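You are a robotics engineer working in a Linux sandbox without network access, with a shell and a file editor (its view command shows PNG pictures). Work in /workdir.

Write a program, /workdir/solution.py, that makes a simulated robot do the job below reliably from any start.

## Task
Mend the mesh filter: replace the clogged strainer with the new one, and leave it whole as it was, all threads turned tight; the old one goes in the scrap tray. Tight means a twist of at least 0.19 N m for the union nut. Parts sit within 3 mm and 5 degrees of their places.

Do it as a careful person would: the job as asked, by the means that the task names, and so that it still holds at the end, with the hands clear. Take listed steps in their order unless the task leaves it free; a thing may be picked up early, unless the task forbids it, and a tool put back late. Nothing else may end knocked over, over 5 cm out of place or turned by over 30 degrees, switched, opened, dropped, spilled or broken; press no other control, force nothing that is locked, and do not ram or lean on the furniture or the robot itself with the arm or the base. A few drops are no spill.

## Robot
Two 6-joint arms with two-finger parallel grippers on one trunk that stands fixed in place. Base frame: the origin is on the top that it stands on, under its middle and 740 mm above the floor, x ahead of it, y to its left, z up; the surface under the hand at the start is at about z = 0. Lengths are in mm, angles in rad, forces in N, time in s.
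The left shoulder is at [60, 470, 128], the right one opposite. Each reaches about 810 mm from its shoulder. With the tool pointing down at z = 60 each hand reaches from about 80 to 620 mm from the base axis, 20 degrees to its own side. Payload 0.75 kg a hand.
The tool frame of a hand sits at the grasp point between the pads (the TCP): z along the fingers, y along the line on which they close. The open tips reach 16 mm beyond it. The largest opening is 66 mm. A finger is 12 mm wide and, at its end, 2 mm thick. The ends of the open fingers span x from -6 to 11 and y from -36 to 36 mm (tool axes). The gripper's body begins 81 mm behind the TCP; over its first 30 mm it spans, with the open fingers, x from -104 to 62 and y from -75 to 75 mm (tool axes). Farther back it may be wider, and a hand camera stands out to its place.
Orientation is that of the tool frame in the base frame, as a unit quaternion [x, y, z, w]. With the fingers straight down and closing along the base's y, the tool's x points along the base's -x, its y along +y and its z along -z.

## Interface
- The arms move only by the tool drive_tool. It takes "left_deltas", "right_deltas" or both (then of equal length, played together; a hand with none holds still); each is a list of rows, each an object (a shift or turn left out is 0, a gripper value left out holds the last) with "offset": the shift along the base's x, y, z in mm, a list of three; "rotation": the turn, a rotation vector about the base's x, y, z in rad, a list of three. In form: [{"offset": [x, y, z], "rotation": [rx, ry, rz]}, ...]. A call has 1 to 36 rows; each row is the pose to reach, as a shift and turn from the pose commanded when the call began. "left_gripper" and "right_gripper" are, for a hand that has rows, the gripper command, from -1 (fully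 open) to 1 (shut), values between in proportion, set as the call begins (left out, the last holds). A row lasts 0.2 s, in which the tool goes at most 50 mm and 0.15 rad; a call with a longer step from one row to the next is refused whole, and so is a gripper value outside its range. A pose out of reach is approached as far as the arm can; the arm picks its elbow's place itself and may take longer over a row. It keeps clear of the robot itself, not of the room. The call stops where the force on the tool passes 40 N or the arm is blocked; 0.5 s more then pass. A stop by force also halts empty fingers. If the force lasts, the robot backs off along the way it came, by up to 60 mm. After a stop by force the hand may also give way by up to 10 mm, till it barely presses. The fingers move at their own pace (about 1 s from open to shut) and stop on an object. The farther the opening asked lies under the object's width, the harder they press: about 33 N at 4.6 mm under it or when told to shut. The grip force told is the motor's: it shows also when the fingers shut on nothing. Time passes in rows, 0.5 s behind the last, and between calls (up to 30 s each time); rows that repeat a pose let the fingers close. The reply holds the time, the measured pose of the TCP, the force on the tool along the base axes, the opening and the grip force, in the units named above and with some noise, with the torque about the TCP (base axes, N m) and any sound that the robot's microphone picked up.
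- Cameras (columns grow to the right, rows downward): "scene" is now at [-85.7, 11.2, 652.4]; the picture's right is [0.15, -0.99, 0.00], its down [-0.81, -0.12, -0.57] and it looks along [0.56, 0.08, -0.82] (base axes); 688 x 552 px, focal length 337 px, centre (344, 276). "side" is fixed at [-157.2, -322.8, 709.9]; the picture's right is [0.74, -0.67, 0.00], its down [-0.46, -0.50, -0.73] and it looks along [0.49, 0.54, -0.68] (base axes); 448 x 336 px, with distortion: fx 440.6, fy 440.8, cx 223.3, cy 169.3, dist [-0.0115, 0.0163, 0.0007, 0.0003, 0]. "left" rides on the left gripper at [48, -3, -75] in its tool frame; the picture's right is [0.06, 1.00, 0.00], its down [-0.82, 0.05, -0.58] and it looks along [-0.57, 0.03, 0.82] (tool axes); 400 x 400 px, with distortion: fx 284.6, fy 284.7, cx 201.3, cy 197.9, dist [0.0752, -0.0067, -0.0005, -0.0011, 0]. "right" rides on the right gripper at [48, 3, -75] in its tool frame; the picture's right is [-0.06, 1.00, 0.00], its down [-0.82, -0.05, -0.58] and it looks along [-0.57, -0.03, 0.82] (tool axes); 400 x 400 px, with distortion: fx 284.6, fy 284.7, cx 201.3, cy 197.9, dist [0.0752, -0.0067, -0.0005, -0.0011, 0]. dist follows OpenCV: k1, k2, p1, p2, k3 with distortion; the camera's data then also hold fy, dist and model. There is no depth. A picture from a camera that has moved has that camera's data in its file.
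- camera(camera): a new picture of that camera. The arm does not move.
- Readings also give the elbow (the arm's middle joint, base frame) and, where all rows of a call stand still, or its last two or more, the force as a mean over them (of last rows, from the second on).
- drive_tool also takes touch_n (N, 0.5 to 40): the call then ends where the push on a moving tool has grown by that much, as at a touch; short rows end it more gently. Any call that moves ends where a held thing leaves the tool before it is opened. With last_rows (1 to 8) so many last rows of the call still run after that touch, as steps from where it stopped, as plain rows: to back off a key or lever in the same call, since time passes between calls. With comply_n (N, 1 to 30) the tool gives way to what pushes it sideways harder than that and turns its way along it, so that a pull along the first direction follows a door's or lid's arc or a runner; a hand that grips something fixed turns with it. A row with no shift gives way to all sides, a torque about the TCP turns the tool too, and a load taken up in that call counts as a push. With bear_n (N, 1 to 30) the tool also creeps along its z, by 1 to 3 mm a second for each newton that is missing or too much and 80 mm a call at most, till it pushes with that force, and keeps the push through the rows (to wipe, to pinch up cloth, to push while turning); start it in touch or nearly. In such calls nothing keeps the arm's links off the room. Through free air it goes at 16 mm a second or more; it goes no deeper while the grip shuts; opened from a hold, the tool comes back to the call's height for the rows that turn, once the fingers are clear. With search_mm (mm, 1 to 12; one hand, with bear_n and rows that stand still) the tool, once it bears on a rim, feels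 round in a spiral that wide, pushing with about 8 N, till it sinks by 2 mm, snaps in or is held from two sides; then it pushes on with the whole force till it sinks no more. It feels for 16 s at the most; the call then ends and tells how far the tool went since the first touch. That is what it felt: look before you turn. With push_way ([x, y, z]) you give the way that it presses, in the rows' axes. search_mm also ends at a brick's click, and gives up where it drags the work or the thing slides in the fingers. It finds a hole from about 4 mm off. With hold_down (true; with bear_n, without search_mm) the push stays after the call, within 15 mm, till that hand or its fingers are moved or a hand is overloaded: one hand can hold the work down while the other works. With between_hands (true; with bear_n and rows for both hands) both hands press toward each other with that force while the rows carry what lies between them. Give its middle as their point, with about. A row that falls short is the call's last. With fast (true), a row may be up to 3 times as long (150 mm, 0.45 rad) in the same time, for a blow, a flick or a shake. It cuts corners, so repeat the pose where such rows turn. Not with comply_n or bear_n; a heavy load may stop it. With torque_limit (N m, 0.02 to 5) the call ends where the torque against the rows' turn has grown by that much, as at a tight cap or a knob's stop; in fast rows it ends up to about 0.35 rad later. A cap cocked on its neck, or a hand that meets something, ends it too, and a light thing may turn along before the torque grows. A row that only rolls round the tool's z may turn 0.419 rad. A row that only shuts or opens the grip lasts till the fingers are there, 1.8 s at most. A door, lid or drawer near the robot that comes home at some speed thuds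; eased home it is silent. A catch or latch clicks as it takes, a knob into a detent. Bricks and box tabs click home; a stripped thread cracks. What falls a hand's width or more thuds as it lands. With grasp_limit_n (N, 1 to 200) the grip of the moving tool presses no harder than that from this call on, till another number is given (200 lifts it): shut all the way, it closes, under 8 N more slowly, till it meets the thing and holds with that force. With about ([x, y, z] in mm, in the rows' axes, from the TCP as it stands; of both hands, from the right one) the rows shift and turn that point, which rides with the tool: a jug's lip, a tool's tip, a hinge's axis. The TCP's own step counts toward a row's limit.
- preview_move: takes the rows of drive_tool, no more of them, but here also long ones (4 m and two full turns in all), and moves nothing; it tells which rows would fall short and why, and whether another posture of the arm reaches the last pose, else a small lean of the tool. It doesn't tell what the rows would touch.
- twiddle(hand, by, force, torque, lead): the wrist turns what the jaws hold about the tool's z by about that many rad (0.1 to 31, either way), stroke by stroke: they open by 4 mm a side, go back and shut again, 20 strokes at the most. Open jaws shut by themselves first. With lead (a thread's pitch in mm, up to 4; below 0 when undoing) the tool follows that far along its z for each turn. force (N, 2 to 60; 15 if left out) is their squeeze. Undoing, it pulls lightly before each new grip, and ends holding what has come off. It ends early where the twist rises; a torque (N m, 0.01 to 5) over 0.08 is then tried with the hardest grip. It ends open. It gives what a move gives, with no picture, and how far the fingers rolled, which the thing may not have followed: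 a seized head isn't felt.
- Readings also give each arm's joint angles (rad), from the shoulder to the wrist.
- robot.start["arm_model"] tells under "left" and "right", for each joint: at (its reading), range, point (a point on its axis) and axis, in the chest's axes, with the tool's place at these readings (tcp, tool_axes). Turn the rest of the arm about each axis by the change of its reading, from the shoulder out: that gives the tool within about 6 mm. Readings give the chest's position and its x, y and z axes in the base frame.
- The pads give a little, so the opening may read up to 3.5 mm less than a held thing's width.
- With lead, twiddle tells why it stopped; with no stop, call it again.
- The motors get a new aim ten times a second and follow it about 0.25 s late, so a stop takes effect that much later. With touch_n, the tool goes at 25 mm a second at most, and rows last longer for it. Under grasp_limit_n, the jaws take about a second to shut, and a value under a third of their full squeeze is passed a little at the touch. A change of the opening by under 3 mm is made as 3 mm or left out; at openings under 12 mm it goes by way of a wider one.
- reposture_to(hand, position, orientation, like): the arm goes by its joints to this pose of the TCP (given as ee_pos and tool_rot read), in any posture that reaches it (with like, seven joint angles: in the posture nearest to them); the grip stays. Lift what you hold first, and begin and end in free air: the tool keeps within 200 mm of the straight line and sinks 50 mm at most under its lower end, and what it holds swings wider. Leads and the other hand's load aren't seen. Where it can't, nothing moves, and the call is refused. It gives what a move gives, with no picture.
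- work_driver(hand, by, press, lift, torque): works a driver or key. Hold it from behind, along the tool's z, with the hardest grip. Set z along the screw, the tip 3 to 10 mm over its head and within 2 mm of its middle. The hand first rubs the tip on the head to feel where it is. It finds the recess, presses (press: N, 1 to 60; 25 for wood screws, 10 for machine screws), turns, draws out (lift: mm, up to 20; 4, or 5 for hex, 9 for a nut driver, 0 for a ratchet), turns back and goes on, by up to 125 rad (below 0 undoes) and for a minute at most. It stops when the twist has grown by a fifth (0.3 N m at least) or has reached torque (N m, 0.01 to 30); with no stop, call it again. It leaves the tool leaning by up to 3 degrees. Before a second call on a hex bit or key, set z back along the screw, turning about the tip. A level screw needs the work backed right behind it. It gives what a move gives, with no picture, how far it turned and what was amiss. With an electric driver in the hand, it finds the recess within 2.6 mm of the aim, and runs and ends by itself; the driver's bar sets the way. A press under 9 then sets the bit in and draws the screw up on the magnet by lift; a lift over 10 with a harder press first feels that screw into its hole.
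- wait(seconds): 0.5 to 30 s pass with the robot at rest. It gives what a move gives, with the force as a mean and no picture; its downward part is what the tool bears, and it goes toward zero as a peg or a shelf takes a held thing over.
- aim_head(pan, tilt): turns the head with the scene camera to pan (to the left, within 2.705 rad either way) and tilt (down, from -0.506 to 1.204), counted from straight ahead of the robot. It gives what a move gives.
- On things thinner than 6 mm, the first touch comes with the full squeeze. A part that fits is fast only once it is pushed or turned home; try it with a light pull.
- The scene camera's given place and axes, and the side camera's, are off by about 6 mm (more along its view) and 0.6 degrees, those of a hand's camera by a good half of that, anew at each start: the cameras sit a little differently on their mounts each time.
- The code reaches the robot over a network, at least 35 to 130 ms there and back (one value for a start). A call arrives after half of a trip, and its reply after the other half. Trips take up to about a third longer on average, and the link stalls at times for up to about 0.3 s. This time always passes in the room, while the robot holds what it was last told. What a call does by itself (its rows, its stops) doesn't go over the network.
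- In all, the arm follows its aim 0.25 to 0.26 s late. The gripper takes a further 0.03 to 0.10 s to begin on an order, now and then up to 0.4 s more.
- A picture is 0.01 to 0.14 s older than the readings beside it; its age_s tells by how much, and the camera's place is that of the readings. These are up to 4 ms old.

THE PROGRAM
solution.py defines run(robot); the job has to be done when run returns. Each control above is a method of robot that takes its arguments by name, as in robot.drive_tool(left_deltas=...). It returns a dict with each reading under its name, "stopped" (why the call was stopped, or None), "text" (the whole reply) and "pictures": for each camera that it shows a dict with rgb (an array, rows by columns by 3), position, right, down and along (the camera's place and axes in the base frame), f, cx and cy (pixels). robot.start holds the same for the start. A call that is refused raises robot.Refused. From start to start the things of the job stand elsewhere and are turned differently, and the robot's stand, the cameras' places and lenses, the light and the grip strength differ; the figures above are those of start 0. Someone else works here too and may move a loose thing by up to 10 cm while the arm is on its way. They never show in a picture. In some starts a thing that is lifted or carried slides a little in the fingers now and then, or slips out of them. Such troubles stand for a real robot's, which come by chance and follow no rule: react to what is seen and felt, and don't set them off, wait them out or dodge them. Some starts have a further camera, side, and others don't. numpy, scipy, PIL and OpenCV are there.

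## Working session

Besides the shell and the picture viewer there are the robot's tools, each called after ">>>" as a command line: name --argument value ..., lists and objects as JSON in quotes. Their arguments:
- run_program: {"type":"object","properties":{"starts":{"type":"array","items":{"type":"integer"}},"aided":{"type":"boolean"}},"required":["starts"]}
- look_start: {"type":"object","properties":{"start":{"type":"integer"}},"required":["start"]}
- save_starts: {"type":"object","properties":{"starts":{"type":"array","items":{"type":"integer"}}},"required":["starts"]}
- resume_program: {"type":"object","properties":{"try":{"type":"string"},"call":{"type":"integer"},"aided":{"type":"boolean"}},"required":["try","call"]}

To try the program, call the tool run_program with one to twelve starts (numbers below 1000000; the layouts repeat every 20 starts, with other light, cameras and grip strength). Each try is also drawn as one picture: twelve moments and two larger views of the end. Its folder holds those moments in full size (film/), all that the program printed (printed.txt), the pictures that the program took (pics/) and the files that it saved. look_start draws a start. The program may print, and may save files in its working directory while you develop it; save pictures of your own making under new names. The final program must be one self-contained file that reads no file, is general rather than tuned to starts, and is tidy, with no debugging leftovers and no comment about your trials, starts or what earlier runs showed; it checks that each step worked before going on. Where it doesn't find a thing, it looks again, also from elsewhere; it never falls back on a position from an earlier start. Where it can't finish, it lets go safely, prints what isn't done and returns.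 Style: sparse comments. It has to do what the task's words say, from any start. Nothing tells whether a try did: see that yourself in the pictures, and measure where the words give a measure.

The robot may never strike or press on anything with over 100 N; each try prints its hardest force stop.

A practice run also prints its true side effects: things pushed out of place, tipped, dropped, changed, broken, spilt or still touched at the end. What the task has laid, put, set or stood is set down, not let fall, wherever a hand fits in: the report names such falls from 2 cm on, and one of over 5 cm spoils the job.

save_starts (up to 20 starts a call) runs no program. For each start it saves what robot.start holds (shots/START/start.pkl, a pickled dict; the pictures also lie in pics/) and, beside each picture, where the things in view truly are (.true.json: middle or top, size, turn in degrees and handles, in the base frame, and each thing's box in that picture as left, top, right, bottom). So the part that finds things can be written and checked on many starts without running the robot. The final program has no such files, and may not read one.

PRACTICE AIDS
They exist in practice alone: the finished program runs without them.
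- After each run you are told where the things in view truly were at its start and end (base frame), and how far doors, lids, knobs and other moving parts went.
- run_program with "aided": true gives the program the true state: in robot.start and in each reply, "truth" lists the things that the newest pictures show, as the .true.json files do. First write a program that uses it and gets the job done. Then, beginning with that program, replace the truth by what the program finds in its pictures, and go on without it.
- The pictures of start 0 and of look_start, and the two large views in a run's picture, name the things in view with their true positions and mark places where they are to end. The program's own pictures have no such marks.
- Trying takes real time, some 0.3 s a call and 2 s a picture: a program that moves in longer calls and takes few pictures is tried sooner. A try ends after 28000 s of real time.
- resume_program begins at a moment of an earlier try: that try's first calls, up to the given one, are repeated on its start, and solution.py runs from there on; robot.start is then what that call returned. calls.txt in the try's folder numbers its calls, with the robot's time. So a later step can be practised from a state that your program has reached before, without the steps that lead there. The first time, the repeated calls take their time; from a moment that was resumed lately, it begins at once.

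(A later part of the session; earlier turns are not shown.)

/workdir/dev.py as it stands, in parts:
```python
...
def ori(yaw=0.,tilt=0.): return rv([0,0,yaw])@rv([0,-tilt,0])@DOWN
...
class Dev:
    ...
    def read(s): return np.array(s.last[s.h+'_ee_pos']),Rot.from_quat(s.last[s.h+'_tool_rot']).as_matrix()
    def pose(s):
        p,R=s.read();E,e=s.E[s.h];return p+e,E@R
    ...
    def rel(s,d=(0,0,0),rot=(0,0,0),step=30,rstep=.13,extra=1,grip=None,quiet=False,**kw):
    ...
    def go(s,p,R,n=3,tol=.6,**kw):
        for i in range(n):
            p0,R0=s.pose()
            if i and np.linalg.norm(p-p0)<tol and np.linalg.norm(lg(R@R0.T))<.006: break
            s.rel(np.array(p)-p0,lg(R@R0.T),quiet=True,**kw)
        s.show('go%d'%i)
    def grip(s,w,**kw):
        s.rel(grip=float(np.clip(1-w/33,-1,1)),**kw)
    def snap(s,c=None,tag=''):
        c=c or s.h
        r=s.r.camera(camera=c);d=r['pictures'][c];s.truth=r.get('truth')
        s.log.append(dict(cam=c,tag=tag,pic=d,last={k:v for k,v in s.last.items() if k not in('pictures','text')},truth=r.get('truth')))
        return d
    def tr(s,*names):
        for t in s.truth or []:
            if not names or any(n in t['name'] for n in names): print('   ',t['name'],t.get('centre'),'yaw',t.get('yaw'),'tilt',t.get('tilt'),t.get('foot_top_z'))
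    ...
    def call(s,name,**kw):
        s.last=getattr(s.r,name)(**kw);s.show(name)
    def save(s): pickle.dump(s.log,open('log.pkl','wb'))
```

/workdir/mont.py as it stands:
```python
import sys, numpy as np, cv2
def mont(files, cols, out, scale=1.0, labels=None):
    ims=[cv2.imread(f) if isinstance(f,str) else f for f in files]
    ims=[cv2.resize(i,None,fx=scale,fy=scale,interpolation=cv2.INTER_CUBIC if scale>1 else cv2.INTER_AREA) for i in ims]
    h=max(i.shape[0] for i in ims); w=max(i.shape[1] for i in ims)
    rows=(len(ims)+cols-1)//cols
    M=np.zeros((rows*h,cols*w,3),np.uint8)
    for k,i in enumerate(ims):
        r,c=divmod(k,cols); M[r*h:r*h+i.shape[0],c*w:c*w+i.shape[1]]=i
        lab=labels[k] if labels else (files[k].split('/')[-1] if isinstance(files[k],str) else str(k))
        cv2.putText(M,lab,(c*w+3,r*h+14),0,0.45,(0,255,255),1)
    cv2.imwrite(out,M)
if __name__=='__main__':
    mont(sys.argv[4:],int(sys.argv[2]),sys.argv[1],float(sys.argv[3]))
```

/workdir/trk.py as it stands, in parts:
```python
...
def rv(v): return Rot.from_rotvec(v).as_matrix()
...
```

>>> resume_program --try "003_start3" --call 16 --aided true

```text
start 3: the program ran to its end; ended at 46 s after 17 calls; force stops 0; side effects: none; picture: runs/005_start3/film.png
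truly, at the start (base frame, mm): new strainer middle [392.0, -83.0, 31.0], turned -17.0 degrees; swirl plug middle [280.0, -150.0, 117.0], turned -90.0 degrees; filter bowl middle [280.0, -150.0, 103.0], turned -90.0 degrees; light guard sleeve middle [280.0, -150.0, 99.0], turned -90.0 degrees; union nut middle [280.0, -150.0, 57.0], turned -90.0 degrees; sieve scrap top [158.0, 96.0, 4.0], turned -107.0 degrees; filter leaflet middle [559.0, -234.0, 133.0], turned -101.0 degrees
truly, at the end (base frame, mm): new strainer middle [392.0, -83.0, 31.0], turned -17.0 degrees; swirl plug middle [280.0, -150.0, 117.0], turned -90.0 degrees; filter bowl middle [281.0, -150.0, 103.0], turned -89.0 degrees; light guard sleeve middle [280.0, -150.0, 100.0], turned 83.0 degrees; union nut middle [280.0, -150.0, 58.0], turned 84.0 degrees; sieve scrap top [158.0, 96.0, 4.0], turned -107.0 degrees; filter leaflet middle [559.0, -234.0, 133.0], turned -101.0 degrees; scrap tray middle [158.0, 96.0, 15.0], turned -107.0 degrees
0.0 t 17.3 
go1 p [ 284.  -151.    89.7] z [ -0.05   0.08 -57.3 ] roll 0.979 F [1.7, 0.3, 3.9] T [-0.23, 0.15, 0.03] w 66.0 0.0 t 19.2 
rel p [ 284.1 -151.1   86.8] z [ -0.04  -0.15 -57.3 ] roll 0.979 F [0.9, 0.0, 3.1] T [-0.24, 0.16, 0.01] w 66.0 0.0 t 20.2 
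rel p [ 284.4 -150.7   85.5] z [ -0.05  -0.03 -57.3 ] roll 0.979 F [0.6, 2.3, 3.4] T [-0.23, 0.18, 0.04] w 66.0 0.1 t 21.2 
rel p [ 284.3 -150.9   83.2] z [ -0.05  -0.03 -57.3 ] roll 0.979 F [1.6, 0.7, 3.1] T [-0.22, 0.14, -0.01] w 66.0 0.2 t 22.2 
rel p [ 284.2 -151.    81.7] z [  0.07   0.08 -57.3 ] roll 0.979 F [1.9, 1.5, 3.8] T [-0.23, 0.16, 0.04] w 66.0 0.1 t 23.1 
rel p [ 283.6 -150.1   80.3] z [  0.07   0.2  -57.3 ] roll 0.979 F [1.0, 2.1, 7.6] T [-0.24, 0.03, 0.04] w 66.0 0.0 t 24.1 
rel p [ 283.4 -149.5   79.6] z [  0.06   0.31 -57.3 ] roll 0.979 F [1.0, 2.4, 11.7] T [-0.1, -0.03, 0.04] w 66.0 0.1 t 25.1 
rel p [ 283.4 -149.1   79.6] z [  0.18   0.42 -57.3 ] roll 0.979 F [-0.8, 0.0, 14.6] T [0.0, -0.11, 0.02] w 66.0 0.2 t 26.1 
    filter bowl [280.0, -150.0, 103.0] yaw -90.0 tilt 0 [50.0, 156.0]
    light guard sleeve [280.0, -150.0, 99.0] yaw -90.0 tilt 0 [66.0, 132.0]
rel p [ 283.6 -151.6   79.4] z [  0.3   -0.03 -57.3 ] roll 0.983 F [-0.8, -2.1, 15.1] T [-1.0, -0.11, -0.03] w 57.2 18.6 t 27.6 
twiddle p [ 283.5 -151.5   80.8] z [ -0.4   -0.36 -57.3 ] roll -2.042 F [-1.3, -0.9, 1.3] T [-0.12, -0.01, 0.03] w 66.0 0.0 t 46.0  fingers rolled: -3.002 strokes: 3
time: 46.0
left_ee_pos: [396.9, 469.7, 300.1]
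left_tool_rot: [0.002, 1.0, 0.002, -0.008]
left_force: [0.3, 0.3, 0.2]
left_mean force: [-0.12, -0.12, -0.1]
left_wrist_torque: [-0.03, 0.02, 0.01]
left_width: 66.0
left_finger_force: 0.0
left_joint angles: [0.003, -0.038, 0.0, 1.374, -0.003, 1.822, -0.003]
left_elbow: [108.1, 470.0, 429.9]
right_ee_pos: [279.2, -152.0, 79.8]
right_tool_rot: [0.996, -0.083, -0.02, 0.002]
right_force: [-1.3, -0.9, 1.3]
right_mean force: [-0.4, -0.51, 0.58]
right_wrist_torque: [-0.12, -0.01, 0.03]
right_width: 66.0
right_finger_force: 0.0
right_joint angles: [0.949, 0.208, 0.0, 1.81, 0.035, 1.147, -2.042]
right_elbow: [130.1, -371.9, 408.9]
chest position: [0.0, -0.1, 128.0]
chest axes: [[1.0, 0.0, 0.0], [0.0, 1.0, 0.0], [0.0, 0.0, 1.0]]
head pan, tilt: [-0.005, 0.958]
fingers rolled: -3.002
strokes: 3
    filter bowl [281.0, -150.0, 103.0] yaw -89.0 tilt 0 [50.0, 156.0]
    light guard sleeve [280.0, -150.0, 100.0] yaw 83.0 tilt 0 [67.0, 133.0]
    union nut [280.0, -150.0, 58.0] yaw 84.0 tilt 0 [49.0, 67.0]
```

```bash
cd /workdir; cat runs/005_start3/calls.txt | tail -4; cat > solution.py <<'E'
import sys; sys.path.insert(0,'/workdir')
from dev import *
def run(robot):
    D=Dev(robot,E={'right':(rv(np.radians([-.27,-1.9,2.0])),np.array([4.3,.5,1.]))});F=np.array([280,-150,0.])
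    for i in range(8):
        D.call('twiddle',hand='right',by=-3.,force=25,lead=-2.);D.snap('side');D.tr('bowl','sleeve','nut')
        if D.last['right_width']<62: break
    D.snap()
    D.save()
E
```

```text
30 27.6 s drive_tool
31 27.6 s camera
32 46.0 s twiddle
33 46.1 s camera
```

>>> resume_program --try "005_start3" --call 33 --aided true

```text
start 3: the program ran to its end; ended at 141 s after 7 calls; force stops 0; side effects: sieve nut is still touched; sieve guard is still touched; picture: runs/006_start3/film.png
truly, at the start (base frame, mm): new strainer middle [392.0, -83.0, 31.0], turned -17.0 degrees; swirl plug middle [280.0, -150.0, 117.0], turned -90.0 degrees; filter bowl middle [280.0, -150.0, 103.0], turned -90.0 degrees; light guard sleeve middle [280.0, -150.0, 99.0], turned -90.0 degrees; union nut middle [280.0, -150.0, 57.0], turned -90.0 degrees; sieve scrap top [158.0, 96.0, 4.0], turned -107.0 degrees; filter leaflet middle [559.0, -234.0, 133.0], turned -101.0 degrees
truly, at the end (base frame, mm): new strainer middle [392.0, -83.0, 31.0], turned -17.0 degrees; swirl plug middle [282.0, -151.0, 117.0], turned -90.0 degrees; filter bowl middle [283.0, -151.0, 104.0], turned -54.0 degrees; light guard sleeve middle [283.0, -151.0, 103.0], turned 103.0 degrees; union nut middle [280.0, -150.0, 60.0], turned 103.0 degrees; sieve scrap top [158.0, 96.0, 4.0], turned -107.0 degrees; filter leaflet middle [559.0, -234.0, 133.0], turned -101.0 degrees; scrap tray middle [158.0, 96.0, 15.0], turned -107.0 degrees
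twiddle p [ 283.3 -151.8   81.5] z [ -0.43  -0.39 -57.3 ] roll -1.871 F [2.0, 3.2, 0.6] T [-0.15, 0.08, 0.04] w 66.0 0.1 t 73.1  fingers rolled: -3.002 strokes: 3
    filter bowl [281.0, -150.0, 103.0] yaw -89.0 tilt 0 [50.0, 156.0]
    light guard sleeve [280.0, -150.0, 101.0] yaw -108.0 tilt 0 [68.0, 134.0]
    union nut [280.0, -150.0, 59.0] yaw -107.0 tilt 0 [50.0, 68.0]
twiddle p [ 282.6 -150.3   86.7] z [ -0.58  -0.85 -57.29] roll -1.686 F [-0.9, -0.9, 0.9] T [-0.24, 0.08, 0.02] w 65.8 0.1 t 107.7  fingers rolled: -3.002 strokes: 3
    filter bowl [280.0, -150.0, 103.0] yaw -81.0 tilt 0 [50.0, 156.0]
    light guard sleeve [281.0, -149.0, 102.0] yaw 58.0 tilt 0 [69.0, 135.0]
    union nut [280.0, -150.0, 60.0] yaw 61.0 tilt 0 [51.0, 69.0]
twiddle p [ 287.9 -147.4   86.5] z [ -0.93  -0.15 -57.29] roll -0.457 F [1.4, -1.2, 5.4] T [-0.12, -0.17, -0.01] w 47.8 20.9 t 140.4 the grip shut on nothing fingers rolled: -0.873 strokes: 1 stopped: the grip shut on nothing
    filter bowl [283.0, -151.0, 104.0] yaw -54.0 tilt 4 [49.0, 159.0]
    light guard sleeve [283.0, -151.0, 103.0] yaw 103.0 tilt 1 [69.0, 137.0]
    union nut [280.0, -150.0, 60.0] yaw 103.0 tilt 0 [51.0, 69.0]
```

```bash
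cd /workdir; cat >> dev.py <<'E'
def roll(s,a,dz=0.,**kw):
    p,R=s.read()
    s.rel(-R[:,2]*dz,R[:,2]*a,rstep=.4,**kw)
Dev.roll=roll
E
cat > solution.py <<'E'
import sys; sys.path.insert(0,'/workdir')
from dev import *
def run(robot):
    D=Dev(robot,E={'right':(rv(np.radians([-.27,-1.9,2.0])),np.array([4.3,.5,1.]))});F=np.array([280,-150,0.])
    q=lambda:D.last['right_joint angles'][6]
    for i in range(5):
        D.roll(2.6-q())
        D.grip(0,grasp_limit_n=25)
        if D.last['right_width']<54: break
        D.roll(-5.2,dz=1.65)
        D.snap('side');D.tr('bowl','sleeve','nut')
        D.grip(66)
        D.snap('side');D.tr('bowl','sleeve','nut')
    D.snap()
    D.save()
E
```

```text
(no output)
```

>>> resume_program --try "005_start3" --call 33 --aided true

```text
start 3: the program ran to its end; ended at 64 s after 9 calls; force stops 0; side effects: sieve nut is still touched; sieve guard is still touched; picture: runs/007_start3/film.png
truly, at the start (base frame, mm): new strainer middle [392.0, -83.0, 31.0], turned -17.0 degrees; swirl plug middle [280.0, -150.0, 117.0], turned -90.0 degrees; filter bowl middle [280.0, -150.0, 103.0], turned -90.0 degrees; light guard sleeve middle [280.0, -150.0, 99.0], turned -90.0 degrees; union nut middle [280.0, -150.0, 57.0], turned -90.0 degrees; sieve scrap top [158.0, 96.0, 4.0], turned -107.0 degrees; filter leaflet middle [559.0, -234.0, 133.0], turned -101.0 degrees
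truly, at the end (base frame, mm): new strainer middle [392.0, -83.0, 31.0], turned -17.0 degrees; swirl plug middle [281.0, -150.0, 117.0], turned -90.0 degrees; filter bowl middle [283.0, -150.0, 104.0], turned -100.0 degrees; light guard sleeve middle [283.0, -150.0, 101.0], turned -168.0 degrees; union nut middle [280.0, -150.0, 59.0], turned -171.0 degrees; sieve scrap top [158.0, 96.0, 4.0], turned -107.0 degrees; filter leaflet middle [559.0, -234.0, 133.0], turned -101.0 degrees; scrap tray middle [158.0, 96.0, 15.0], turned -107.0 degrees
rel p [ 284.  -150.4   81.5] z [ -1.75  -0.77 -57.27] roll 2.58 F [1.5, 1.9, 1.2] T [-0.11, 0.02, 0.03] w 66.0 0.0 t 49.3 
rel p [ 283.5 -150.    81.4] z [ -1.91  -0.6  -57.27] roll 2.583 F [-1.2, -1.2, 0.5] T [0.25, -0.15, 0.01] w 56.7 22.3 t 50.7 
rel p [ 292.6 -153.4   85.1] z [ -1.44  -1.51 -57.26] roll -1.499 F [1.1, -0.8, 2.2] T [0.24, -0.26, 0.14] w 46.8 22.0 t 53.7 stopped in row 12 (right hand): the held thing left the tool; the commanded pose is now the measured one stopped in row 12 (right hand): the held thing left the tool; the commanded pose is now the measured one
    filter bowl [282.0, -148.0, 104.0] yaw -100.0 tilt 3 [50.0, 159.0]
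    light guard sleeve [282.0, -148.0, 102.0] yaw -54.0 tilt 1 [68.0, 135.0]
    union nut [280.0, -150.0, 59.0] yaw -56.0 tilt 0 [50.0, 68.0]
rel p [ 291.8 -153.2   85. ] z [ -1.38  -1.63 -57.26] roll -1.482 F [2.2, 1.6, 1.0] T [0.02, 0.05, 0.01] w 65.5 0.1 t 55.2 
    filter bowl [280.0, -150.0, 103.0] yaw -99.0 tilt 0 [50.0, 156.0]
    light guard sleeve [280.0, -150.0, 101.0] yaw -55.0 tilt 0 [68.0, 134.0]
    union nut [280.0, -150.0, 59.0] yaw -56.0 tilt 0 [50.0, 68.0]
rel p [ 287.7 -154.6   84.9] z [ -2.61  -2.97 -57.16] roll 2.599 F [-4.0, -6.4, 1.2] T [-0.19, 0.12, 0.01] w 65.5 0.0 t 58.3 
rel p [ 287.3 -153.6   86.2] z [ -2.76  -2.67 -57.17] roll 2.59 F [-5.7, -6.7, 0.8] T [0.21, -0.29, 0.13] w 48.1 22.1 t 64.1
```

```bash
cd /workdir; cat > solution.py <<'E'
import sys; sys.path.insert(0,'/workdir')
from dev import *
def run(robot):
    D=Dev(robot,E={'right':(rv(np.radians([-.27,-1.9,2.0])),np.array([4.3,.5,1.]))});F=np.array([280,-150,0.])
    r=robot.preview_move(right_deltas=[dict(offset=[0,0,100]),dict(offset=[400,0,300])]);print(r)
    r=robot.preview_move(right_deltas=[dict(offset=[0,0,1])]);print(r)
    q=lambda:D.last['right_joint angles'][6]
    for i in range(16):
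        D.roll(1.6-q(),quiet=True)
        p,R=D.pose()
        D.go(np.array([283.4,-150.3,80.5]),rv(np.cross(R[:,2],-Z))@R,n=2)
        D.grip(0,grasp_limit_n=15)
        if D.last['right_width']<54: break
        D.roll(-1.3)
        D.grip(66,quiet=True)
        D.snap('side');D.tr('bowl','sleeve','nut')
    D.snap()
    D.save()
E
```

```text
(no output)
```

>>> resume_program --try "005_start3" --call 33 --aided true

```text
start 3: the program ran to its end; ended at 180 s after 115 calls; force stops 0; side effects: sieve bowl is still touched; picture: runs/008_start3/film.png
truly, at the start (base frame, mm): new strainer middle [392.0, -83.0, 31.0], turned -17.0 degrees; swirl plug middle [280.0, -150.0, 117.0], turned -90.0 degrees; filter bowl middle [280.0, -150.0, 103.0], turned -90.0 degrees; light guard sleeve middle [280.0, -150.0, 99.0], turned -90.0 degrees; union nut middle [280.0, -150.0, 57.0], turned -90.0 degrees; sieve scrap top [158.0, 96.0, 4.0], turned -107.0 degrees; filter leaflet middle [559.0, -234.0, 133.0], turned -101.0 degrees
truly, at the end (base frame, mm): new strainer middle [392.0, -83.0, 31.0], turned -17.0 degrees; swirl plug middle [280.0, -150.0, 117.0], turned -90.0 degrees; filter bowl middle [281.0, -149.0, 104.0], turned 73.0 degrees; light guard sleeve middle [281.0, -149.0, 105.0], turned 176.0 degrees; union nut middle [280.0, -150.0, 63.0], turned -175.0 degrees; sieve scrap top [158.0, 96.0, 4.0], turned -107.0 degrees; scrap tray middle [158.0, 96.0, 15.0], turned -107.0 degrees; filter leaflet middle [559.0, -234.0, 133.0], turned -101.0 degrees
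eve [281.0, -151.0, 105.0] yaw -116.0 tilt 0 [72.0, 138.0]
    union nut [280.0, -150.0, 63.0] yaw -109.0 tilt 0 [54.0, 72.0]
go1 p [ 284.7 -149.3   79.8] z [  0.3   0.4 -57.3] roll 1.628 F [6.0, 8.6, 3.6] T [-0.28, 0.18, 0.0] w 66.0 0.1 t 151.2 
rel p [ 282.8 -151.6   80.3] z [  0.31   0.03 -57.3 ] roll 1.627 F [2.4, 2.6, 5.0] T [-0.34, 0.38, 0.03] w 57.5 12.9 t 152.8 
rel p [ 282.6 -152.3   81.4] z [ -1.11   0.04 -57.29] roll 0.314 F [-2.6, -6.6, 0.9] T [0.28, -0.16, -0.1] w 57.2 12.4 t 154.4 
    filter bowl [280.0, -151.0, 103.0] yaw 71.0 tilt 0 [50.0, 156.0]
    light guard sleeve [280.0, -151.0, 105.0] yaw -42.0 tilt 0 [72.0, 138.0]
    union nut [280.0, -150.0, 63.0] yaw -35.0 tilt 0 [54.0, 72.0]
go1 p [ 284.8 -148.8   81. ] z [  0.3    0.38 -57.3 ] roll 1.613 F [-1.3, -2.2, 1.7] T [-0.22, 0.21, 0.0] w 66.0 0.0 t 159.2 
rel p [ 283.1 -151.1   80.7] z [ -0.08  -0.46 -57.3 ] roll 1.613 F [-6.8, -9.4, 4.1] T [0.08, -0.08, -0.02] w 57.7 13.4 t 161.0 
rel p [ 283.4 -151.4   81.1] z [ -1.76  -0.22 -57.27] roll 0.295 F [-7.5, -11.1, 2.0] T [0.06, -0.25, -0.02] w 57.5 12.4 t 162.6 
    filter bowl [282.0, -149.0, 104.0] yaw 71.0 tilt 2 [50.0, 158.0]
    light guard sleeve [282.0, -150.0, 105.0] yaw 32.0 tilt 0 [72.0, 138.0]
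    union nut [280.0, -150.0, 63.0] yaw 40.0 tilt 0 [54.0, 72.0]
go1 p [ 284.  -149.5   80.2] z [  0.38   0.25 -57.3 ] roll 1.627 F [6.2, 9.0, 1.9] T [-0.22, 0.1, 0.05] w 66.0 0.1 t 167.4 
rel p [ 282.8 -151.2   80.5] z [  0.09   0.1  -57.3 ] roll 1.627 F [1.5, 1.9, 0.5] T [-0.01, -0.04, 0.04] w 56.7 12.6 t 169.2 
rel p [ 282.6 -152.4   81.6] z [ -1.12   0.39 -57.29] roll 0.304 F [-3.0, -3.6, -0.2] T [0.19, -0.31, 0.02] w 56.7 13.0 t 170.8 
    filter bowl [280.0, -150.0, 103.0] yaw 72.0 tilt 0 [50.0, 156.0]
    light guard sleeve [280.0, -150.0, 105.0] yaw 105.0 tilt 0 [72.0, 138.0]
    union nut [280.0, -150.0, 63.0] yaw 115.0 tilt 0 [54.0, 72.0]
go1 p [ 283.3 -150.6   80.2] z [ -0.13  -0.2  -57.3 ] roll 1.614 F [-4.6, -6.9, 0.0] T [-0.19, 0.24, -0.02] w 66.0 0.0 t 175.6 
rel p [ 281.5 -149.8   80. ] z [ -0.12  -0.57 -57.3 ] roll 1.621 F [-7.0, -9.4, 1.2] T [0.21, -0.04, -0.02] w 56.7 12.7 t 177.4 
rel p [ 281.9 -152.3   80.4] z [ -1.82  -0.71 -57.27] roll 0.305 F [-8.4, -12.3, 3.8] T [0.13, -0.16, -0.09] w 56.7 12.9 t 179.0 
    filter bowl [281.0, -149.0, 104.0] yaw 73.0 tilt 1 [50.0, 157.0]
    light guard sleeve [281.0, -149.0, 105.0] yaw 176.0 tilt 0 [72.0, 138.0]
    union nut [280.0, -150.0, 63.0] yaw -175.0 tilt 0 [54.0, 72.0]
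```

```bash
cd /workdir; head -2 runs/008_start3/printed.txt | cut -c1-1500; grep -E "union nut" runs/008_start3/printed.txt;  grep -E "^rel" runs/008_start3/printed.txt | head -20 | cut -c1-150; tail -3 runs/008_start3/calls.txt
```

```text
{'stopped': None, 'text': 'right hand would fall short: row 2 (row 2: joint 5 at its end (1 is at the shoulder); short by 266.0 mm and 0.0 rad; no clear posture reaches the last pose from here)', 'right hand would fall short': 'row 2 (row 2: joint 5 at its end (1 is at the shoulder); short by 266.0 mm and 0.0 rad; no clear posture reaches the last pose from here)', 'truth': [{'name': 'new strainer', 'centre': [392.0, -83.0, 31.0], 'size': [26.0, 26.0, 62.0], 'yaw': -17.0, 'tilt': 0, 'foot_top_z': [0.0, 62.0]}, {'name': 'swirl plug', 'centre': [280.0, -150.0, 117.0], 'size': [28.0, 28.0, 25.0], 'yaw': -90.0, 'tilt': 0, 'foot_top_z': [104.0, 129.0]}, {'name': 'filter bowl', 'centre': [281.0, -150.0, 103.0], 'size': [45.0, 45.0, 106.0], 'yaw': -89.0, 'tilt': 0, 'foot_top_z': [50.0, 156.0]}, {'name': 'light guard sleeve', 'centre': [280.0, -150.0, 100.0], 'size': [46.0, 46.0, 66.0], 'yaw': 83.0, 'tilt': 0, 'foot_top_z': [67.0, 133.0]}, {'name': 'union nut', 'centre': [280.0, -150.0, 58.0], 'size': [58.0, 58.0, 18.0], 'yaw': 84.0, 'tilt': 0, 'foot_top_z': [49.0, 67.0]}, {'name': 'sieve scrap', 'top': [158.0, 96.0, 4.0], 'size': [144.0, 104.0], 'yaw': -107.0}, {'name': 'filter leaflet', 'centre': [559.0, -234.0, 133.0], 'size': [420.0, 193.0, 265.0], 'yaw': -101.0, 'tilt': 0, 'foot_top_z': [0.0, 265.0]}, {'name': 'scrap tray', 'centre': [158.0, 96.0, 15.0], 'size': [150.0, 110.0, 30.0], 'yaw': -107.0, 'tilt': 0, 'foot_top_z': [0.0, 30.0]}], 'pictures': {}}
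{'stopped': None, 'text': 'every row is in reach', 'every row is in reach': '', 'truth': [{'name': 'new strainer', 'centre': [392.0, -83.0, 31.0], 'size': [26.0, 26.0, 62.0], 'yaw': -17.0, 'tilt': 0, 'foot_top_z': [0.0, 62.0]}, {'name': 'swirl plug', 'centre': [280.0, -150.0, 117.0], 'size': [28.0, 28.0, 25.0], 'yaw': -90.0, 'tilt': 0, 'foot_top_z': [104.0, 129.0]}, {'name': 'filter bowl', 'centre': [281.0, -150.0, 103.0], 'size': [45.0, 45.0, 106.0], 'yaw': -89.0, 'tilt': 0, 'foot_top_z': [50.0, 156.0]}, {'name': 'light guard sleeve', 'centre': [280.0, -150.0, 100.0], 'size': [46.0, 46.0, 66.0], 'yaw': 83.0, 'tilt': 0, 'foot_top_z': [67.0, 133.0]}, {'name': 'union nut', 'centre': [280.0, -150.0, 58.0], 'size': [58.0, 58.0, 18.0], 'yaw': 84.0, 'tilt': 0, 'foot_top_z': [49.0, 67.0]}, {'name': 'sieve scrap', 'top': [158.0, 96.0, 4.0], 'size': [144.0, 104.0], 'yaw': -107.0}, {'name': 'filter leaflet', 'centre': [559.0, -234.0, 133.0], 'size': [420.0, 193.0, 265.0], 'yaw': -101.0, 'tilt': 0, 'foot_top_z': [0.0, 265.0]}, {'name': 'scrap tray', 'centre': [158.0, 96.0, 15.0], 'size': [150.0, 110.0, 30.0], 'yaw': -107.0, 'tilt': 0, 'foot_top_z': [0.0, 30.0]}], 'pictures': {}}
{'stopped': None, 'text': 'right hand would fall short: row 2 (row 2: joint 5 at its end (1 is at the shoulder); short by 266.0 mm and 0.0 rad; no clear posture reaches the last pose from here)', 'right hand would fall short': 'row 2 (row 2: joint 5 at its end (1 is at the shoulder); short by 266.0 mm and 0.0 rad; no clear posture reaches the last pose from here)', 'truth': [{'name': 'new strainer', 'centre': [392.0, -83.0, 31.0], 'size': [26.0, 26.0, 62.0], 'yaw': -17.0, 'tilt': 0, 'foot_top_z': [0.0, 62.0]}, {'name': 'swirl plug', 'centre': [280.0, -150.0, 117.0], 'size': [28.0, 28.0, 25.0], 'yaw': -90.0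, 'tilt': 0, 'foot_top_z': [104.0, 129.0]}, {'name': 'filter bowl', 'centre': [281.0, -150.0, 103.0], 'size': [45.0, 45.0, 106.0], 'yaw': -89.0, 'tilt': 0, 'foot_top_z': [50.0, 156.0]}, {'name': 'light guard sleeve', 'centre': [280.0, -150.0, 100.0], 'size': [46.0, 46.0, 66.0], 'yaw': 83.0, 'tilt': 0, 'foot_top_z': [67.0, 133.0]}, {'name': 'union nut', 'centre': [280.0, -150.0, 58.0], 'size': [58.0, 58.0, 18.0], 'yaw': 84.0, 'tilt': 0, 'foot_top_z': [49.0, 67.0]}, {'name': 'sieve scrap', 'top': [158.0, 96.0, 4.0], 'size': [144.0, 104.0], 'yaw': -107.0}, {'name': 'filter leaflet', 'centre': [559.0, -234.0, 133.0], 'size': [420.0, 193.0, 265.0], 'yaw': -101.0, 'tilt': 0, 'foot_top_z': [0.0, 265.0]}, {'name': 'scrap tray', 'centre': [158.0, 96.0, 15.0], 'size': [150.0, 110.0, 30.0], 'yaw': -107.0, 'tilt': 0, 'foot_top_z': [0.0, 30.0]}], 'pictures': {}}
{'stopped': None, 'text': 'every row is in reach', 'every row is in reach': '', 'truth': [{'name': 'new strainer', 'centre': [392.0, -83.0, 31.0], 'size': [26.0, 26.0, 62.0], 'yaw': -17.0, 'tilt': 0, 'foot_top_z': [0.0, 62.0]}, {'name': 'swirl plug', 'centre': [280.0, -150.0, 117.0], 'size': [28.0, 28.0, 25.0], 'yaw': -90.0, 'tilt': 0, 'foot_top_z': [104.0, 129.0]}, {'name': 'filter bowl', 'centre': [281.0, -150.0, 103.0], 'size': [45.0, 45.0, 106.0], 'yaw': -89.0, 'tilt': 0, 'foot_top_z': [50.0, 156.0]}, {'name': 'light guard sleeve', 'centre': [280.0, -150.0, 100.0], 'size': [46.0, 46.0, 66.0], 'yaw': 83.0, 'tilt': 0, 'foot_top_z': [67.0, 133.0]}, {'name': 'union nut', 'centre': [280.0, -150.0, 58.0], 'size': [58.0, 58.0, 18.0], 'yaw': 84.0, 'tilt': 0, 'foot_top_z': [49.0, 67.0]}, {'name': 'sieve scrap', 'top': [158.0, 96.0, 4.0], 'size': [144.0, 104.0], 'yaw': -107.0}, {'name': 'filter leaflet', 'centre': [559.0, -234.0, 133.0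], 'size': [420.0, 193.0, 265.0], 'yaw': -101.0, 'tilt': 0, 'foot_top_z': [0.0, 265.0]}, {'name': 'scrap tray', 'centre': [158.0, 96.0, 15.0], 'size': [150.0, 110.0, 30.0], 'yaw': -107.0, 'tilt': 0, 'foot_top_z': [0.0, 30.0]}], 'pictures': {}}
    union nut [280.0, -150.0, 59.0] yaw 158.0 tilt 0 [50.0, 68.0]
    union nut [280.0, -150.0, 59.0] yaw -129.0 tilt 0 [50.0, 68.0]
    union nut [280.0, -150.0, 59.0] yaw -56.0 tilt 0 [50.0, 68.0]
    union nut [280.0, -150.0, 60.0] yaw 19.0 tilt 0 [51.0, 69.0]
    union nut [280.0, -150.0, 60.0] yaw 93.0 tilt 0 [51.0, 69.0]
    union nut [280.0, -150.0, 61.0] yaw 167.0 tilt 0 [52.0, 70.0]
    union nut [280.0, -150.0, 61.0] yaw -119.0 tilt 0 [52.0, 70.0]
    union nut [280.0, -150.0, 61.0] yaw -44.0 tilt 0 [52.0, 70.0]
    union nut [280.0, -150.0, 62.0] yaw 29.0 tilt 0 [53.0, 71.0]
    union nut [280.0, -150.0, 62.0] yaw 103.0 tilt 0 [53.0, 71.0]
    union nut [280.0, -150.0, 63.0] yaw 177.0 tilt 0 [54.0, 72.0]
    union nut [280.0, -150.0, 63.0] yaw -109.0 tilt 0 [54.0, 72.0]
    union nut [280.0, -150.0, 63.0] yaw -35.0 tilt 0 [54.0, 72.0]
    union nut [280.0, -150.0, 63.0] yaw 40.0 tilt 0 [54.0, 72.0]
    union nut [280.0, -150.0, 63.0] yaw 115.0 tilt 0 [54.0, 72.0]
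    union nut [280.0, -150.0, 63.0] yaw -175.0 tilt 0 [54.0, 72.0]
rel p [ 283.5 -151.9   80. ] z [  0.09  -0.28 -57.3 ] roll 1.607 F [3.7, 3.9, 2.0] T [-0.54, 0.51, -0.05] w 56.7 12.2 t 52.6 
rel p [ 283.4 -151.4   80.8] z [ -0.83   0.23 -57.29] roll 0.293 F [-2.1, -3.6, 0.9] T [0.09, -0.46, -0.05] w 56.4 15.9 t 54.7 
rel p [ 282.9 -151.5   79.8] z [ -0.26  -0.63 -57.3 ] roll 1.623 F [1.8, 0.5, 4.2] T [-0.18, 0.32, 0.01] w 56.7 12.9 t 61.4 
rel p [ 282.7 -152.    80.7] z [ -1.57  -0.38 -57.28] roll 0.307 F [-1.5, -3.9, 3.0] T [-0.13, -0.12, -0.05] w 56.4 15.8 t 63.8 
rel p [ 282.7 -151.7   80.1] z [  0.13  -0.17 -57.3 ] roll 1.607 F [3.9, 3.3, 1.7] T [-0.27, 0.3, 0.02] w 57.5 12.9 t 70.2 
rel p [ 282.7 -152.    80.9] z [ -1.11   0.01 -57.29] roll 0.295 F [-3.8, -5.4, 0.5] T [0.12, -0.33, -0.01] w 57.5 12.1 t 71.8 
rel p [ 282.4 -151.    80.1] z [ -0.3   -0.39 -57.3 ] roll 1.609 F [-1.8, -2.9, 4.8] T [-0.16, 0.3, -0.08] w 57.2 12.2 t 78.3 
rel p [ 282.3 -152.2   80.2] z [ -1.72  -0.34 -57.27] roll 0.29 F [-6.7, -10.3, 0.9] T [-0.02, -0.42, -0.06] w 57.2 16.2 t 79.9 
rel p [ 282.1 -151.2   80.4] z [  0.16  -0.05 -57.3 ] roll 1.623 F [2.1, 1.5, -0.2] T [-0.11, 0.05, -0.04] w 56.4 16.4 t 86.5 
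rel p [ 282.3 -152.4   80.9] z [ -0.82  -0.11 -57.29] roll 0.312 F [-2.8, -4.6, -0.2] T [0.17, -0.41, -0.05] w 56.4 16.5 t 88.1 
rel p [ 282.7 -151.5   79.7] z [  0.06  -0.38 -57.3 ] roll 1.614 F [2.0, 1.5, 6.7] T [-0.35, 0.37, 0.01] w 57.2 12.9 t 94.7 
rel p [ 282.9 -151.9   80. ] z [ -1.21  -0.39 -57.29] roll 0.295 F [-5.9, -6.6, 1.8] T [-0.13, -0.43, -0.05] w 56.9 16.3 t 96.8 
rel p [ 282.6 -151.4   79.5] z [ -0.16  -0.32 -57.3 ] roll 1.609 F [-2.9, -4.8, 3.4] T [0.06, 0.04, 0.0] w 57.5 12.7 t 103.4 
rel p [ 283.3 -151.6   80.4] z [ -1.65  -0.18 -57.28] roll 0.295 F [-6.1, -8.4, 1.6] T [-0.04, -0.45, -0.04] w 57.5 13.1 t 105.0 
rel p [ 282.9 -151.5   80. ] z [ -0.16  -0.31 -57.3 ] roll 1.618 F [5.6, 7.2, 2.9] T [-0.47, 0.23, 0.03] w 56.7 12.9 t 111.4 
rel p [ 283.  -151.7   80.6] z [ -1.33  -0.05 -57.28] roll 0.302 F [-1.7, -2.6, 0.4] T [0.01, -0.46, -0.07] w 56.7 13.0 t 113.0 
rel p [ 283.  -151.6   79.9] z [ -0.13  -0.2  -57.3 ] roll 1.62 F [2.0, 0.5, 4.3] T [-0.19, 0.07, 0.03] w 56.7 12.4 t 119.7 
rel p [ 283.  -151.9   80.6] z [ -0.89   0.11 -57.29] roll 0.312 F [-2.9, -3.5, -0.1] T [0.02, -0.37, -0.06] w 56.7 16.2 t 121.8 
rel p [ 283.1 -151.5   79.6] z [ -0.23  -0.53 -57.3 ] roll 1.616 F [0.6, 0.0, 4.7] T [-0.16, 0.11, 0.06] w 57.5 12.4 t 128.3 
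rel p [ 283.1 -151.4   80.7] z [ -1.79  -0.46 -57.27] roll 0.3 F [-5.7, -8.7, -0.3] T [0.05, -0.28, -0.09] w 57.5 12.9 t 129.9 
146 180.2 s drive_tool
147 180.2 s camera
148 180.3 s camera
```

```bash
cd /workdir; cat > solution.py <<'E'
import sys; sys.path.insert(0,'/workdir')
from dev import *
def run(robot):
    D=Dev(robot,E={'right':(rv(np.radians([-.27,-1.9,2.0])),np.array([4.3,.5,1.]))});F=np.array([280,-150,0.])
    D.last=robot.wait(seconds=.5)
    D.rel([0,0,30])
    D.go(F+[4,-2,180],ori());D.grip(30);D.snap()
    D.go(F+[5,-2,161],ori());D.snap()
    D.grip(0,grasp_limit_n=200);D.snap();D.snap('side');D.tr('bowl','sleeve','nut','plug','clog')
    for z in (170,180,200,225,260):
        D.go(F+[5,-2,z],ori(),n=2,step=8);D.snap('side');D.tr('bowl','sleeve','nut','plug','clog')
    D.snap()
    P=np.array([230,-300,0])
    D.go(P+[0,0,260],ori(),n=2);D.snap();D.snap('side')
    D.go(P+[0,0,125],ori(),n=2);D.snap()
    D.rel([0,0,-30],step=2,touch_n=5);D.snap('side');D.tr('bowl','sleeve','nut')
    D.grip(30);D.snap();D.snap('side');D.tr('bowl','sleeve','nut')
    D.rel([0,0,70]);D.snap()
    D.go(P+[-80,0,180],ori(),n=1);D.snap()
    D.grip(66)
    for off,yaw in (([-50,0,200],0),([0,0,170],0),([-60,0,150],0),([-60,0,100],0)):
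        D.go(F+off,ori(yaw),n=2);D.snap()
    D.tr()
    D.save()
E
```

```text
(no output)
```

>>> resume_program --try "008_start3" --call 146 --aided true

```text
start 3: the program ran to its end; ended at 230 s after 59 calls; force stops 0; side effects: none; picture: runs/009_start3/film.png
truly, at the start (base frame, mm): new strainer middle [392.0, -83.0, 31.0], turned -17.0 degrees; swirl plug middle [280.0, -150.0, 117.0], turned -90.0 degrees; filter bowl middle [280.0, -150.0, 103.0], turned -90.0 degrees; light guard sleeve middle [280.0, -150.0, 99.0], turned -90.0 degrees; union nut middle [280.0, -150.0, 57.0], turned -90.0 degrees; sieve scrap top [158.0, 96.0, 4.0], turned -107.0 degrees; filter leaflet middle [559.0, -234.0, 133.0], turned -101.0 degrees
truly, at the end (base frame, mm): new strainer middle [392.0, -83.0, 31.0], turned -17.0 degrees; swirl plug middle [280.0, -150.0, 117.0], turned -90.0 degrees; filter bowl middle [227.0, -299.0, 53.0], turned 74.0 degrees; light guard sleeve middle [227.0, -300.0, 51.0], turned 179.0 degrees; union nut middle [227.0, -300.0, 9.0], turned -174.0 degrees; clogged strainer middle [280.0, -150.0, 81.0], turned -90.0 degrees; sieve scrap top [158.0, 96.0, 4.0], turned -107.0 degrees; scrap tray middle [158.0, 96.0, 15.0], turned -107.0 degrees; filter leaflet middle [559.0, -234.0, 133.0], turned -101.0 degrees
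02] w 12.7 33.1 t 211.8 
rel p [ 230.5 -299.7  110.5] z [  0.18   0.19 -57.3 ] roll 0.796 F [2.5, 2.8, 2.2] T [0.12, -0.1, 0.0] w 12.7 33.1 t 214.4 stopped in row 9 (right hand): the force on the tool changed by as much as was asked; the commanded pose now lies on the row's line, as far along as the tool got stopped in row 9 (right hand): the force on the tool changed by as much as was asked; the commanded pose now lies on the row's line, as far along as the tool got
    filter bowl [227.0, -300.0, 53.0] yaw 74.0 tilt 0 [0.0, 106.0]
    light guard sleeve [227.0, -301.0, 51.0] yaw 178.0 tilt 0 [18.0, 84.0]
    union nut [227.0, -300.0, 9.0] yaw -174.0 tilt 0 [0.0, 18.0]
rel p [ 229.5 -300.5  110.9] z [ -0.05  -0.16 -57.3 ] roll 0.796 F [-1.0, -1.2, -0.1] T [0.16, -0.22, 0.0] w 29.6 0.2 t 215.8 
    filter bowl [226.0, -296.0, 54.0] yaw 74.0 tilt 4 [-1.0, 109.0]
    light guard sleeve [226.0, -297.0, 52.0] yaw 179.0 tilt 2 [18.0, 86.0]
    union nut [227.0, -300.0, 9.0] yaw -174.0 tilt 1 [0.0, 19.0]
rel p [ 227.6 -301.5  174.4] z [ -0.83  -0.86 -57.29] roll 0.805 F [-0.3, 0.1, -6.2] T [0.24, -0.13, -0.01] w 29.6 0.1 t 217.4 
go0 p [ 152.3 -296.6  185.8] z [  0.74   0.54 -57.29] roll 1.103 F [2.5, 4.9, 3.3] T [0.06, 0.05, 0.0] w 29.6 0.1 t 218.8 
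rel p [ 151.8 -297.   185.7] z [  0.63   0.54 -57.29] roll 1.101 F [1.4, 3.1, 1.2] T [0.08, -0.12, -0.02] w 65.8 0.1 t 220.3 
go1 p [ 230.5 -151.1  200. ] z [ -0.05  -0.16 -57.3 ] roll 1.103 F [-2.0, -5.4, -2.3] T [-0.04, 0.04, 0.0] w 65.8 0.1 t 223.3 
go1 p [ 279.7 -149.5  169.7] z [  0.07   0.07 -57.3 ] roll 0.99 F [-4.6, -6.6, -1.7] T [-0.18, 0.13, 0.0] w 65.8 0.1 t 225.5 
go1 p [ 220.8 -150.2  149.2] z [ -0.04  -0.15 -57.3 ] roll 1.126 F [5.4, 9.0, 0.8] T [-0.27, 0.04, 0.03] w 65.8 0.0 t 227.9 
go1 p [ 218.9 -149.6   98.3] z [  0.18   0.31 -57.3 ] roll 1.121 F [-0.5, -0.9, 2.3] T [0.07, -0.03, -0.04] w 65.8 0.0 t 230.2 
    new strainer [392.0, -83.0, 31.0] yaw -17.0 tilt 0 [0.0, 62.0]
    swirl plug [280.0, -150.0, 117.0] yaw -90.0 tilt 0 [104.0, 129.0]
    filter bowl [227.0, -299.0, 53.0] yaw 74.0 tilt 0 [0.0, 106.0]
    light guard sleeve [227.0, -300.0, 51.0] yaw 179.0 tilt 0 [18.0, 84.0]
    union nut [227.0, -300.0, 9.0] yaw -174.0 tilt 0 [0.0, 18.0]
    clogged strainer [280.0, -150.0, 81.0] yaw -90.0 tilt 0 [50.0, 112.0]
    sieve scrap None yaw -107.0 tilt None None
    scrap tray [158.0, 96.0, 15.0] yaw -107.0 tilt 0 [0.0, 30.0]
    filter leaflet [559.0, -234.0, 133.0] yaw -101.0 tilt 0 [0.0, 265.0]
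```

```bash
cd /workdir; head -48 runs/009_start3/printed.txt | cut -c1-150; python3 mont.py v/a.png 4 1.2 $(ls runs/009_start3/pics/*right.png | tail -12)
```

```text
rel p [ 283.5 -148.7  101.4] z [ -2.39  -1.18 -57.24] roll 0.298 F [-0.1, -0.4, -5.4] T [0.23, -0.12, -0.03] w 66.0 0.0 t 182.2 
go2 p [ 284.9 -152.7  183.2] z [  0.06   0.19 -57.3 ] roll 0.977 F [-0.7, 0.3, -2.4] T [-0.11, -0.03, 0.03] w 66.0 0.1 t 186.2 
rel p [ 285.2 -152.9  183.6] z [  0.06   0.3  -57.3 ] roll 0.972 F [-2.6, -3.2, -3.0] T [0.16, -0.22, 0.01] w 29.9 0.1 t 188.7 
go2 p [ 285.  -152.7  158.7] z [ -0.16  -0.27 -57.3 ] roll 0.981 F [-0.7, -1.6, 2.2] T [-0.06, 0.12, 0.0] w 29.9 0.5 t 191.8 
rel p [ 284.2 -151.4  160.1] z [  0.07  -0.04 -57.3 ] roll 0.979 F [-0.4, -2.2, 3.5] T [0.09, 0.05, 0.0] w 12.5 32.9 t 193.3 
    swirl plug [280.0, -150.0, 117.0] yaw -90.0 tilt 0 [104.0, 129.0]
    filter bowl [280.0, -150.0, 103.0] yaw 73.0 tilt 0 [50.0, 156.0]
    light guard sleeve [280.0, -151.0, 105.0] yaw 177.0 tilt 0 [72.0, 138.0]
    union nut [280.0, -150.0, 63.0] yaw -175.0 tilt 0 [54.0, 72.0]
    clogged strainer [280.0, -150.0, 81.0] yaw -90.0 tilt 0 [50.0, 112.0]
go1 p [ 284.  -152.2  167.3] z [ -0.5   -0.51 -57.3 ] roll 0.972 F [-4.0, -3.1, -5.4] T [0.28, -0.23, -0.01] w 12.7 33.0 t 195.6 
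    swirl plug [280.0, -150.0, 117.0] yaw -90.0 tilt 0 [104.0, 129.0]
    filter bowl [280.0, -151.0, 110.0] yaw 74.0 tilt 0 [57.0, 163.0]
    light guard sleeve [280.0, -151.0, 106.0] yaw 178.0 tilt 0 [73.0, 139.0]
    union nut [280.0, -150.0, 64.0] yaw -175.0 tilt 0 [55.0, 73.0]
    clogged strainer [280.0, -150.0, 81.0] yaw -90.0 tilt 0 [50.0, 112.0]
go1 p [ 286.3 -152.6  179.2] z [ -0.16  -0.16 -57.3 ] roll 0.974 F [1.6, 4.3, -3.0] T [-0.14, 0.01, 0.01] w 12.7 33.0 t 197.8 
    swirl plug [281.0, -150.0, 117.0] yaw -90.0 tilt 1 [104.0, 129.0]
    filter bowl [282.0, -151.0, 122.0] yaw 74.0 tilt 0 [69.0, 175.0]
    light guard sleeve [282.0, -151.0, 118.0] yaw 177.0 tilt 0 [85.0, 151.0]
    union nut [283.0, -150.0, 76.0] yaw -175.0 tilt 0 [67.0, 85.0]
    clogged strainer [280.0, -150.0, 81.0] yaw -90.0 tilt 1 [50.0, 112.0]
go1 p [ 285.1 -152.1  200.5] z [ -0.05  -0.04 -57.3 ] roll 0.979 F [0.8, 0.2, -6.5] T [0.2, -0.25, -0.02] w 12.7 33.2 t 200.2 
    swirl plug [280.0, -150.0, 117.0] yaw -90.0 tilt 0 [104.0, 129.0]
    filter bowl [281.0, -151.0, 143.0] yaw 73.0 tilt 0 [90.0, 197.0]
    light guard sleeve [282.0, -151.0, 139.0] yaw 177.0 tilt 0 [106.0, 173.0]
    union nut [282.0, -150.0, 97.0] yaw -175.0 tilt 0 [88.0, 107.0]
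    clogged strainer [280.0, -150.0, 81.0] yaw -90.0 tilt 0 [50.0, 112.0]
go1 p [ 284.9 -150.6  227.1] z [  0.06   0.3  -57.3 ] roll 0.984 F [4.4, 7.3, 0.8] T [-0.12, 0.16, 0.0] w 12.7 32.9 t 202.9 
    swirl plug [280.0, -150.0, 117.0] yaw -90.0 tilt 0 [104.0, 129.0]
    filter bowl [282.0, -149.0, 170.0] yaw 73.0 tilt 1 [117.0, 223.0]
    light guard sleeve [282.0, -149.0, 166.0] yaw 177.0 tilt 1 [132.0, 199.0]
    union nut [282.0, -148.0, 124.0] yaw -175.0 tilt 1 [114.0, 133.0]
    clogged strainer [280.0, -150.0, 81.0] yaw -90.0 tilt 0 [50.0, 112.0]
go1 p [ 284.9 -153.3  262.3] z [  0.29   0.31 -57.3 ] roll 0.986 F [-4.4, -5.0, -6.4] T [0.11, -0.14, -0.02] w 12.7 33.2 t 205.8 
    swirl plug [280.0, -150.0, 117.0] yaw -90.0 tilt 0 [104.0, 129.0]
    filter bowl [282.0, -152.0, 205.0] yaw 73.0 tilt 1 [152.0, 259.0]
    light guard sleeve [282.0, -152.0, 201.0] yaw 177.0 tilt 1 [168.0, 235.0]
    union nut [282.0, -150.0, 159.0] yaw -176.0 tilt 1 [149.0, 169.0]
    clogged strainer [280.0, -150.0, 81.0] yaw -90.0 tilt 0 [50.0, 112.0]
go1 p [ 230.2 -300.3  260.3] z [ -0.16  -0.16 -57.3 ] roll 0.808 F [4.3, 4.5, 3.2] T [0.04, -0.06, -0.04] w 12.7 32.8 t 208.9 
go1 p [ 228.1 -301.8  123.2] z [ -0.27  -0.39 -57.3 ] roll 0.801 F [-1.1, -1.8, 0.2] T [-0.14, 0.18, 0.02] w 12.7 33.1 t 211.8 
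rel p [ 230.5 -299.7  110.5] z [  0.18   0.19 -57.3 ] roll 0.796 F [2.5, 2.8, 2.2] T [0.12, -0.1, 0.0] w 12.7 33.1 t 214.4 stopped in row 9 (right han
    filter bowl [227.0, -300.0, 53.0] yaw 74.0 tilt 0 [0.0, 106.0]
    light guard sleeve [227.0, -301.0, 51.0] yaw 178.0 tilt 0 [18.0, 84.0]
    union nut [227.0, -300.0, 9.0] yaw -174.0 tilt 0 [0.0, 18.0]
rel p [ 229.5 -300.5  110.9] z [ -0.05  -0.16 -57.3 ] roll 0.796 F [-1.0, -1.2, -0.1] T [0.16, -0.22, 0.0] w 29.6 0.2 t 215.8 
    filter bowl [226.0, -296.0, 54.0] yaw 74.0 tilt 4 [-1.0, 109.0]
```

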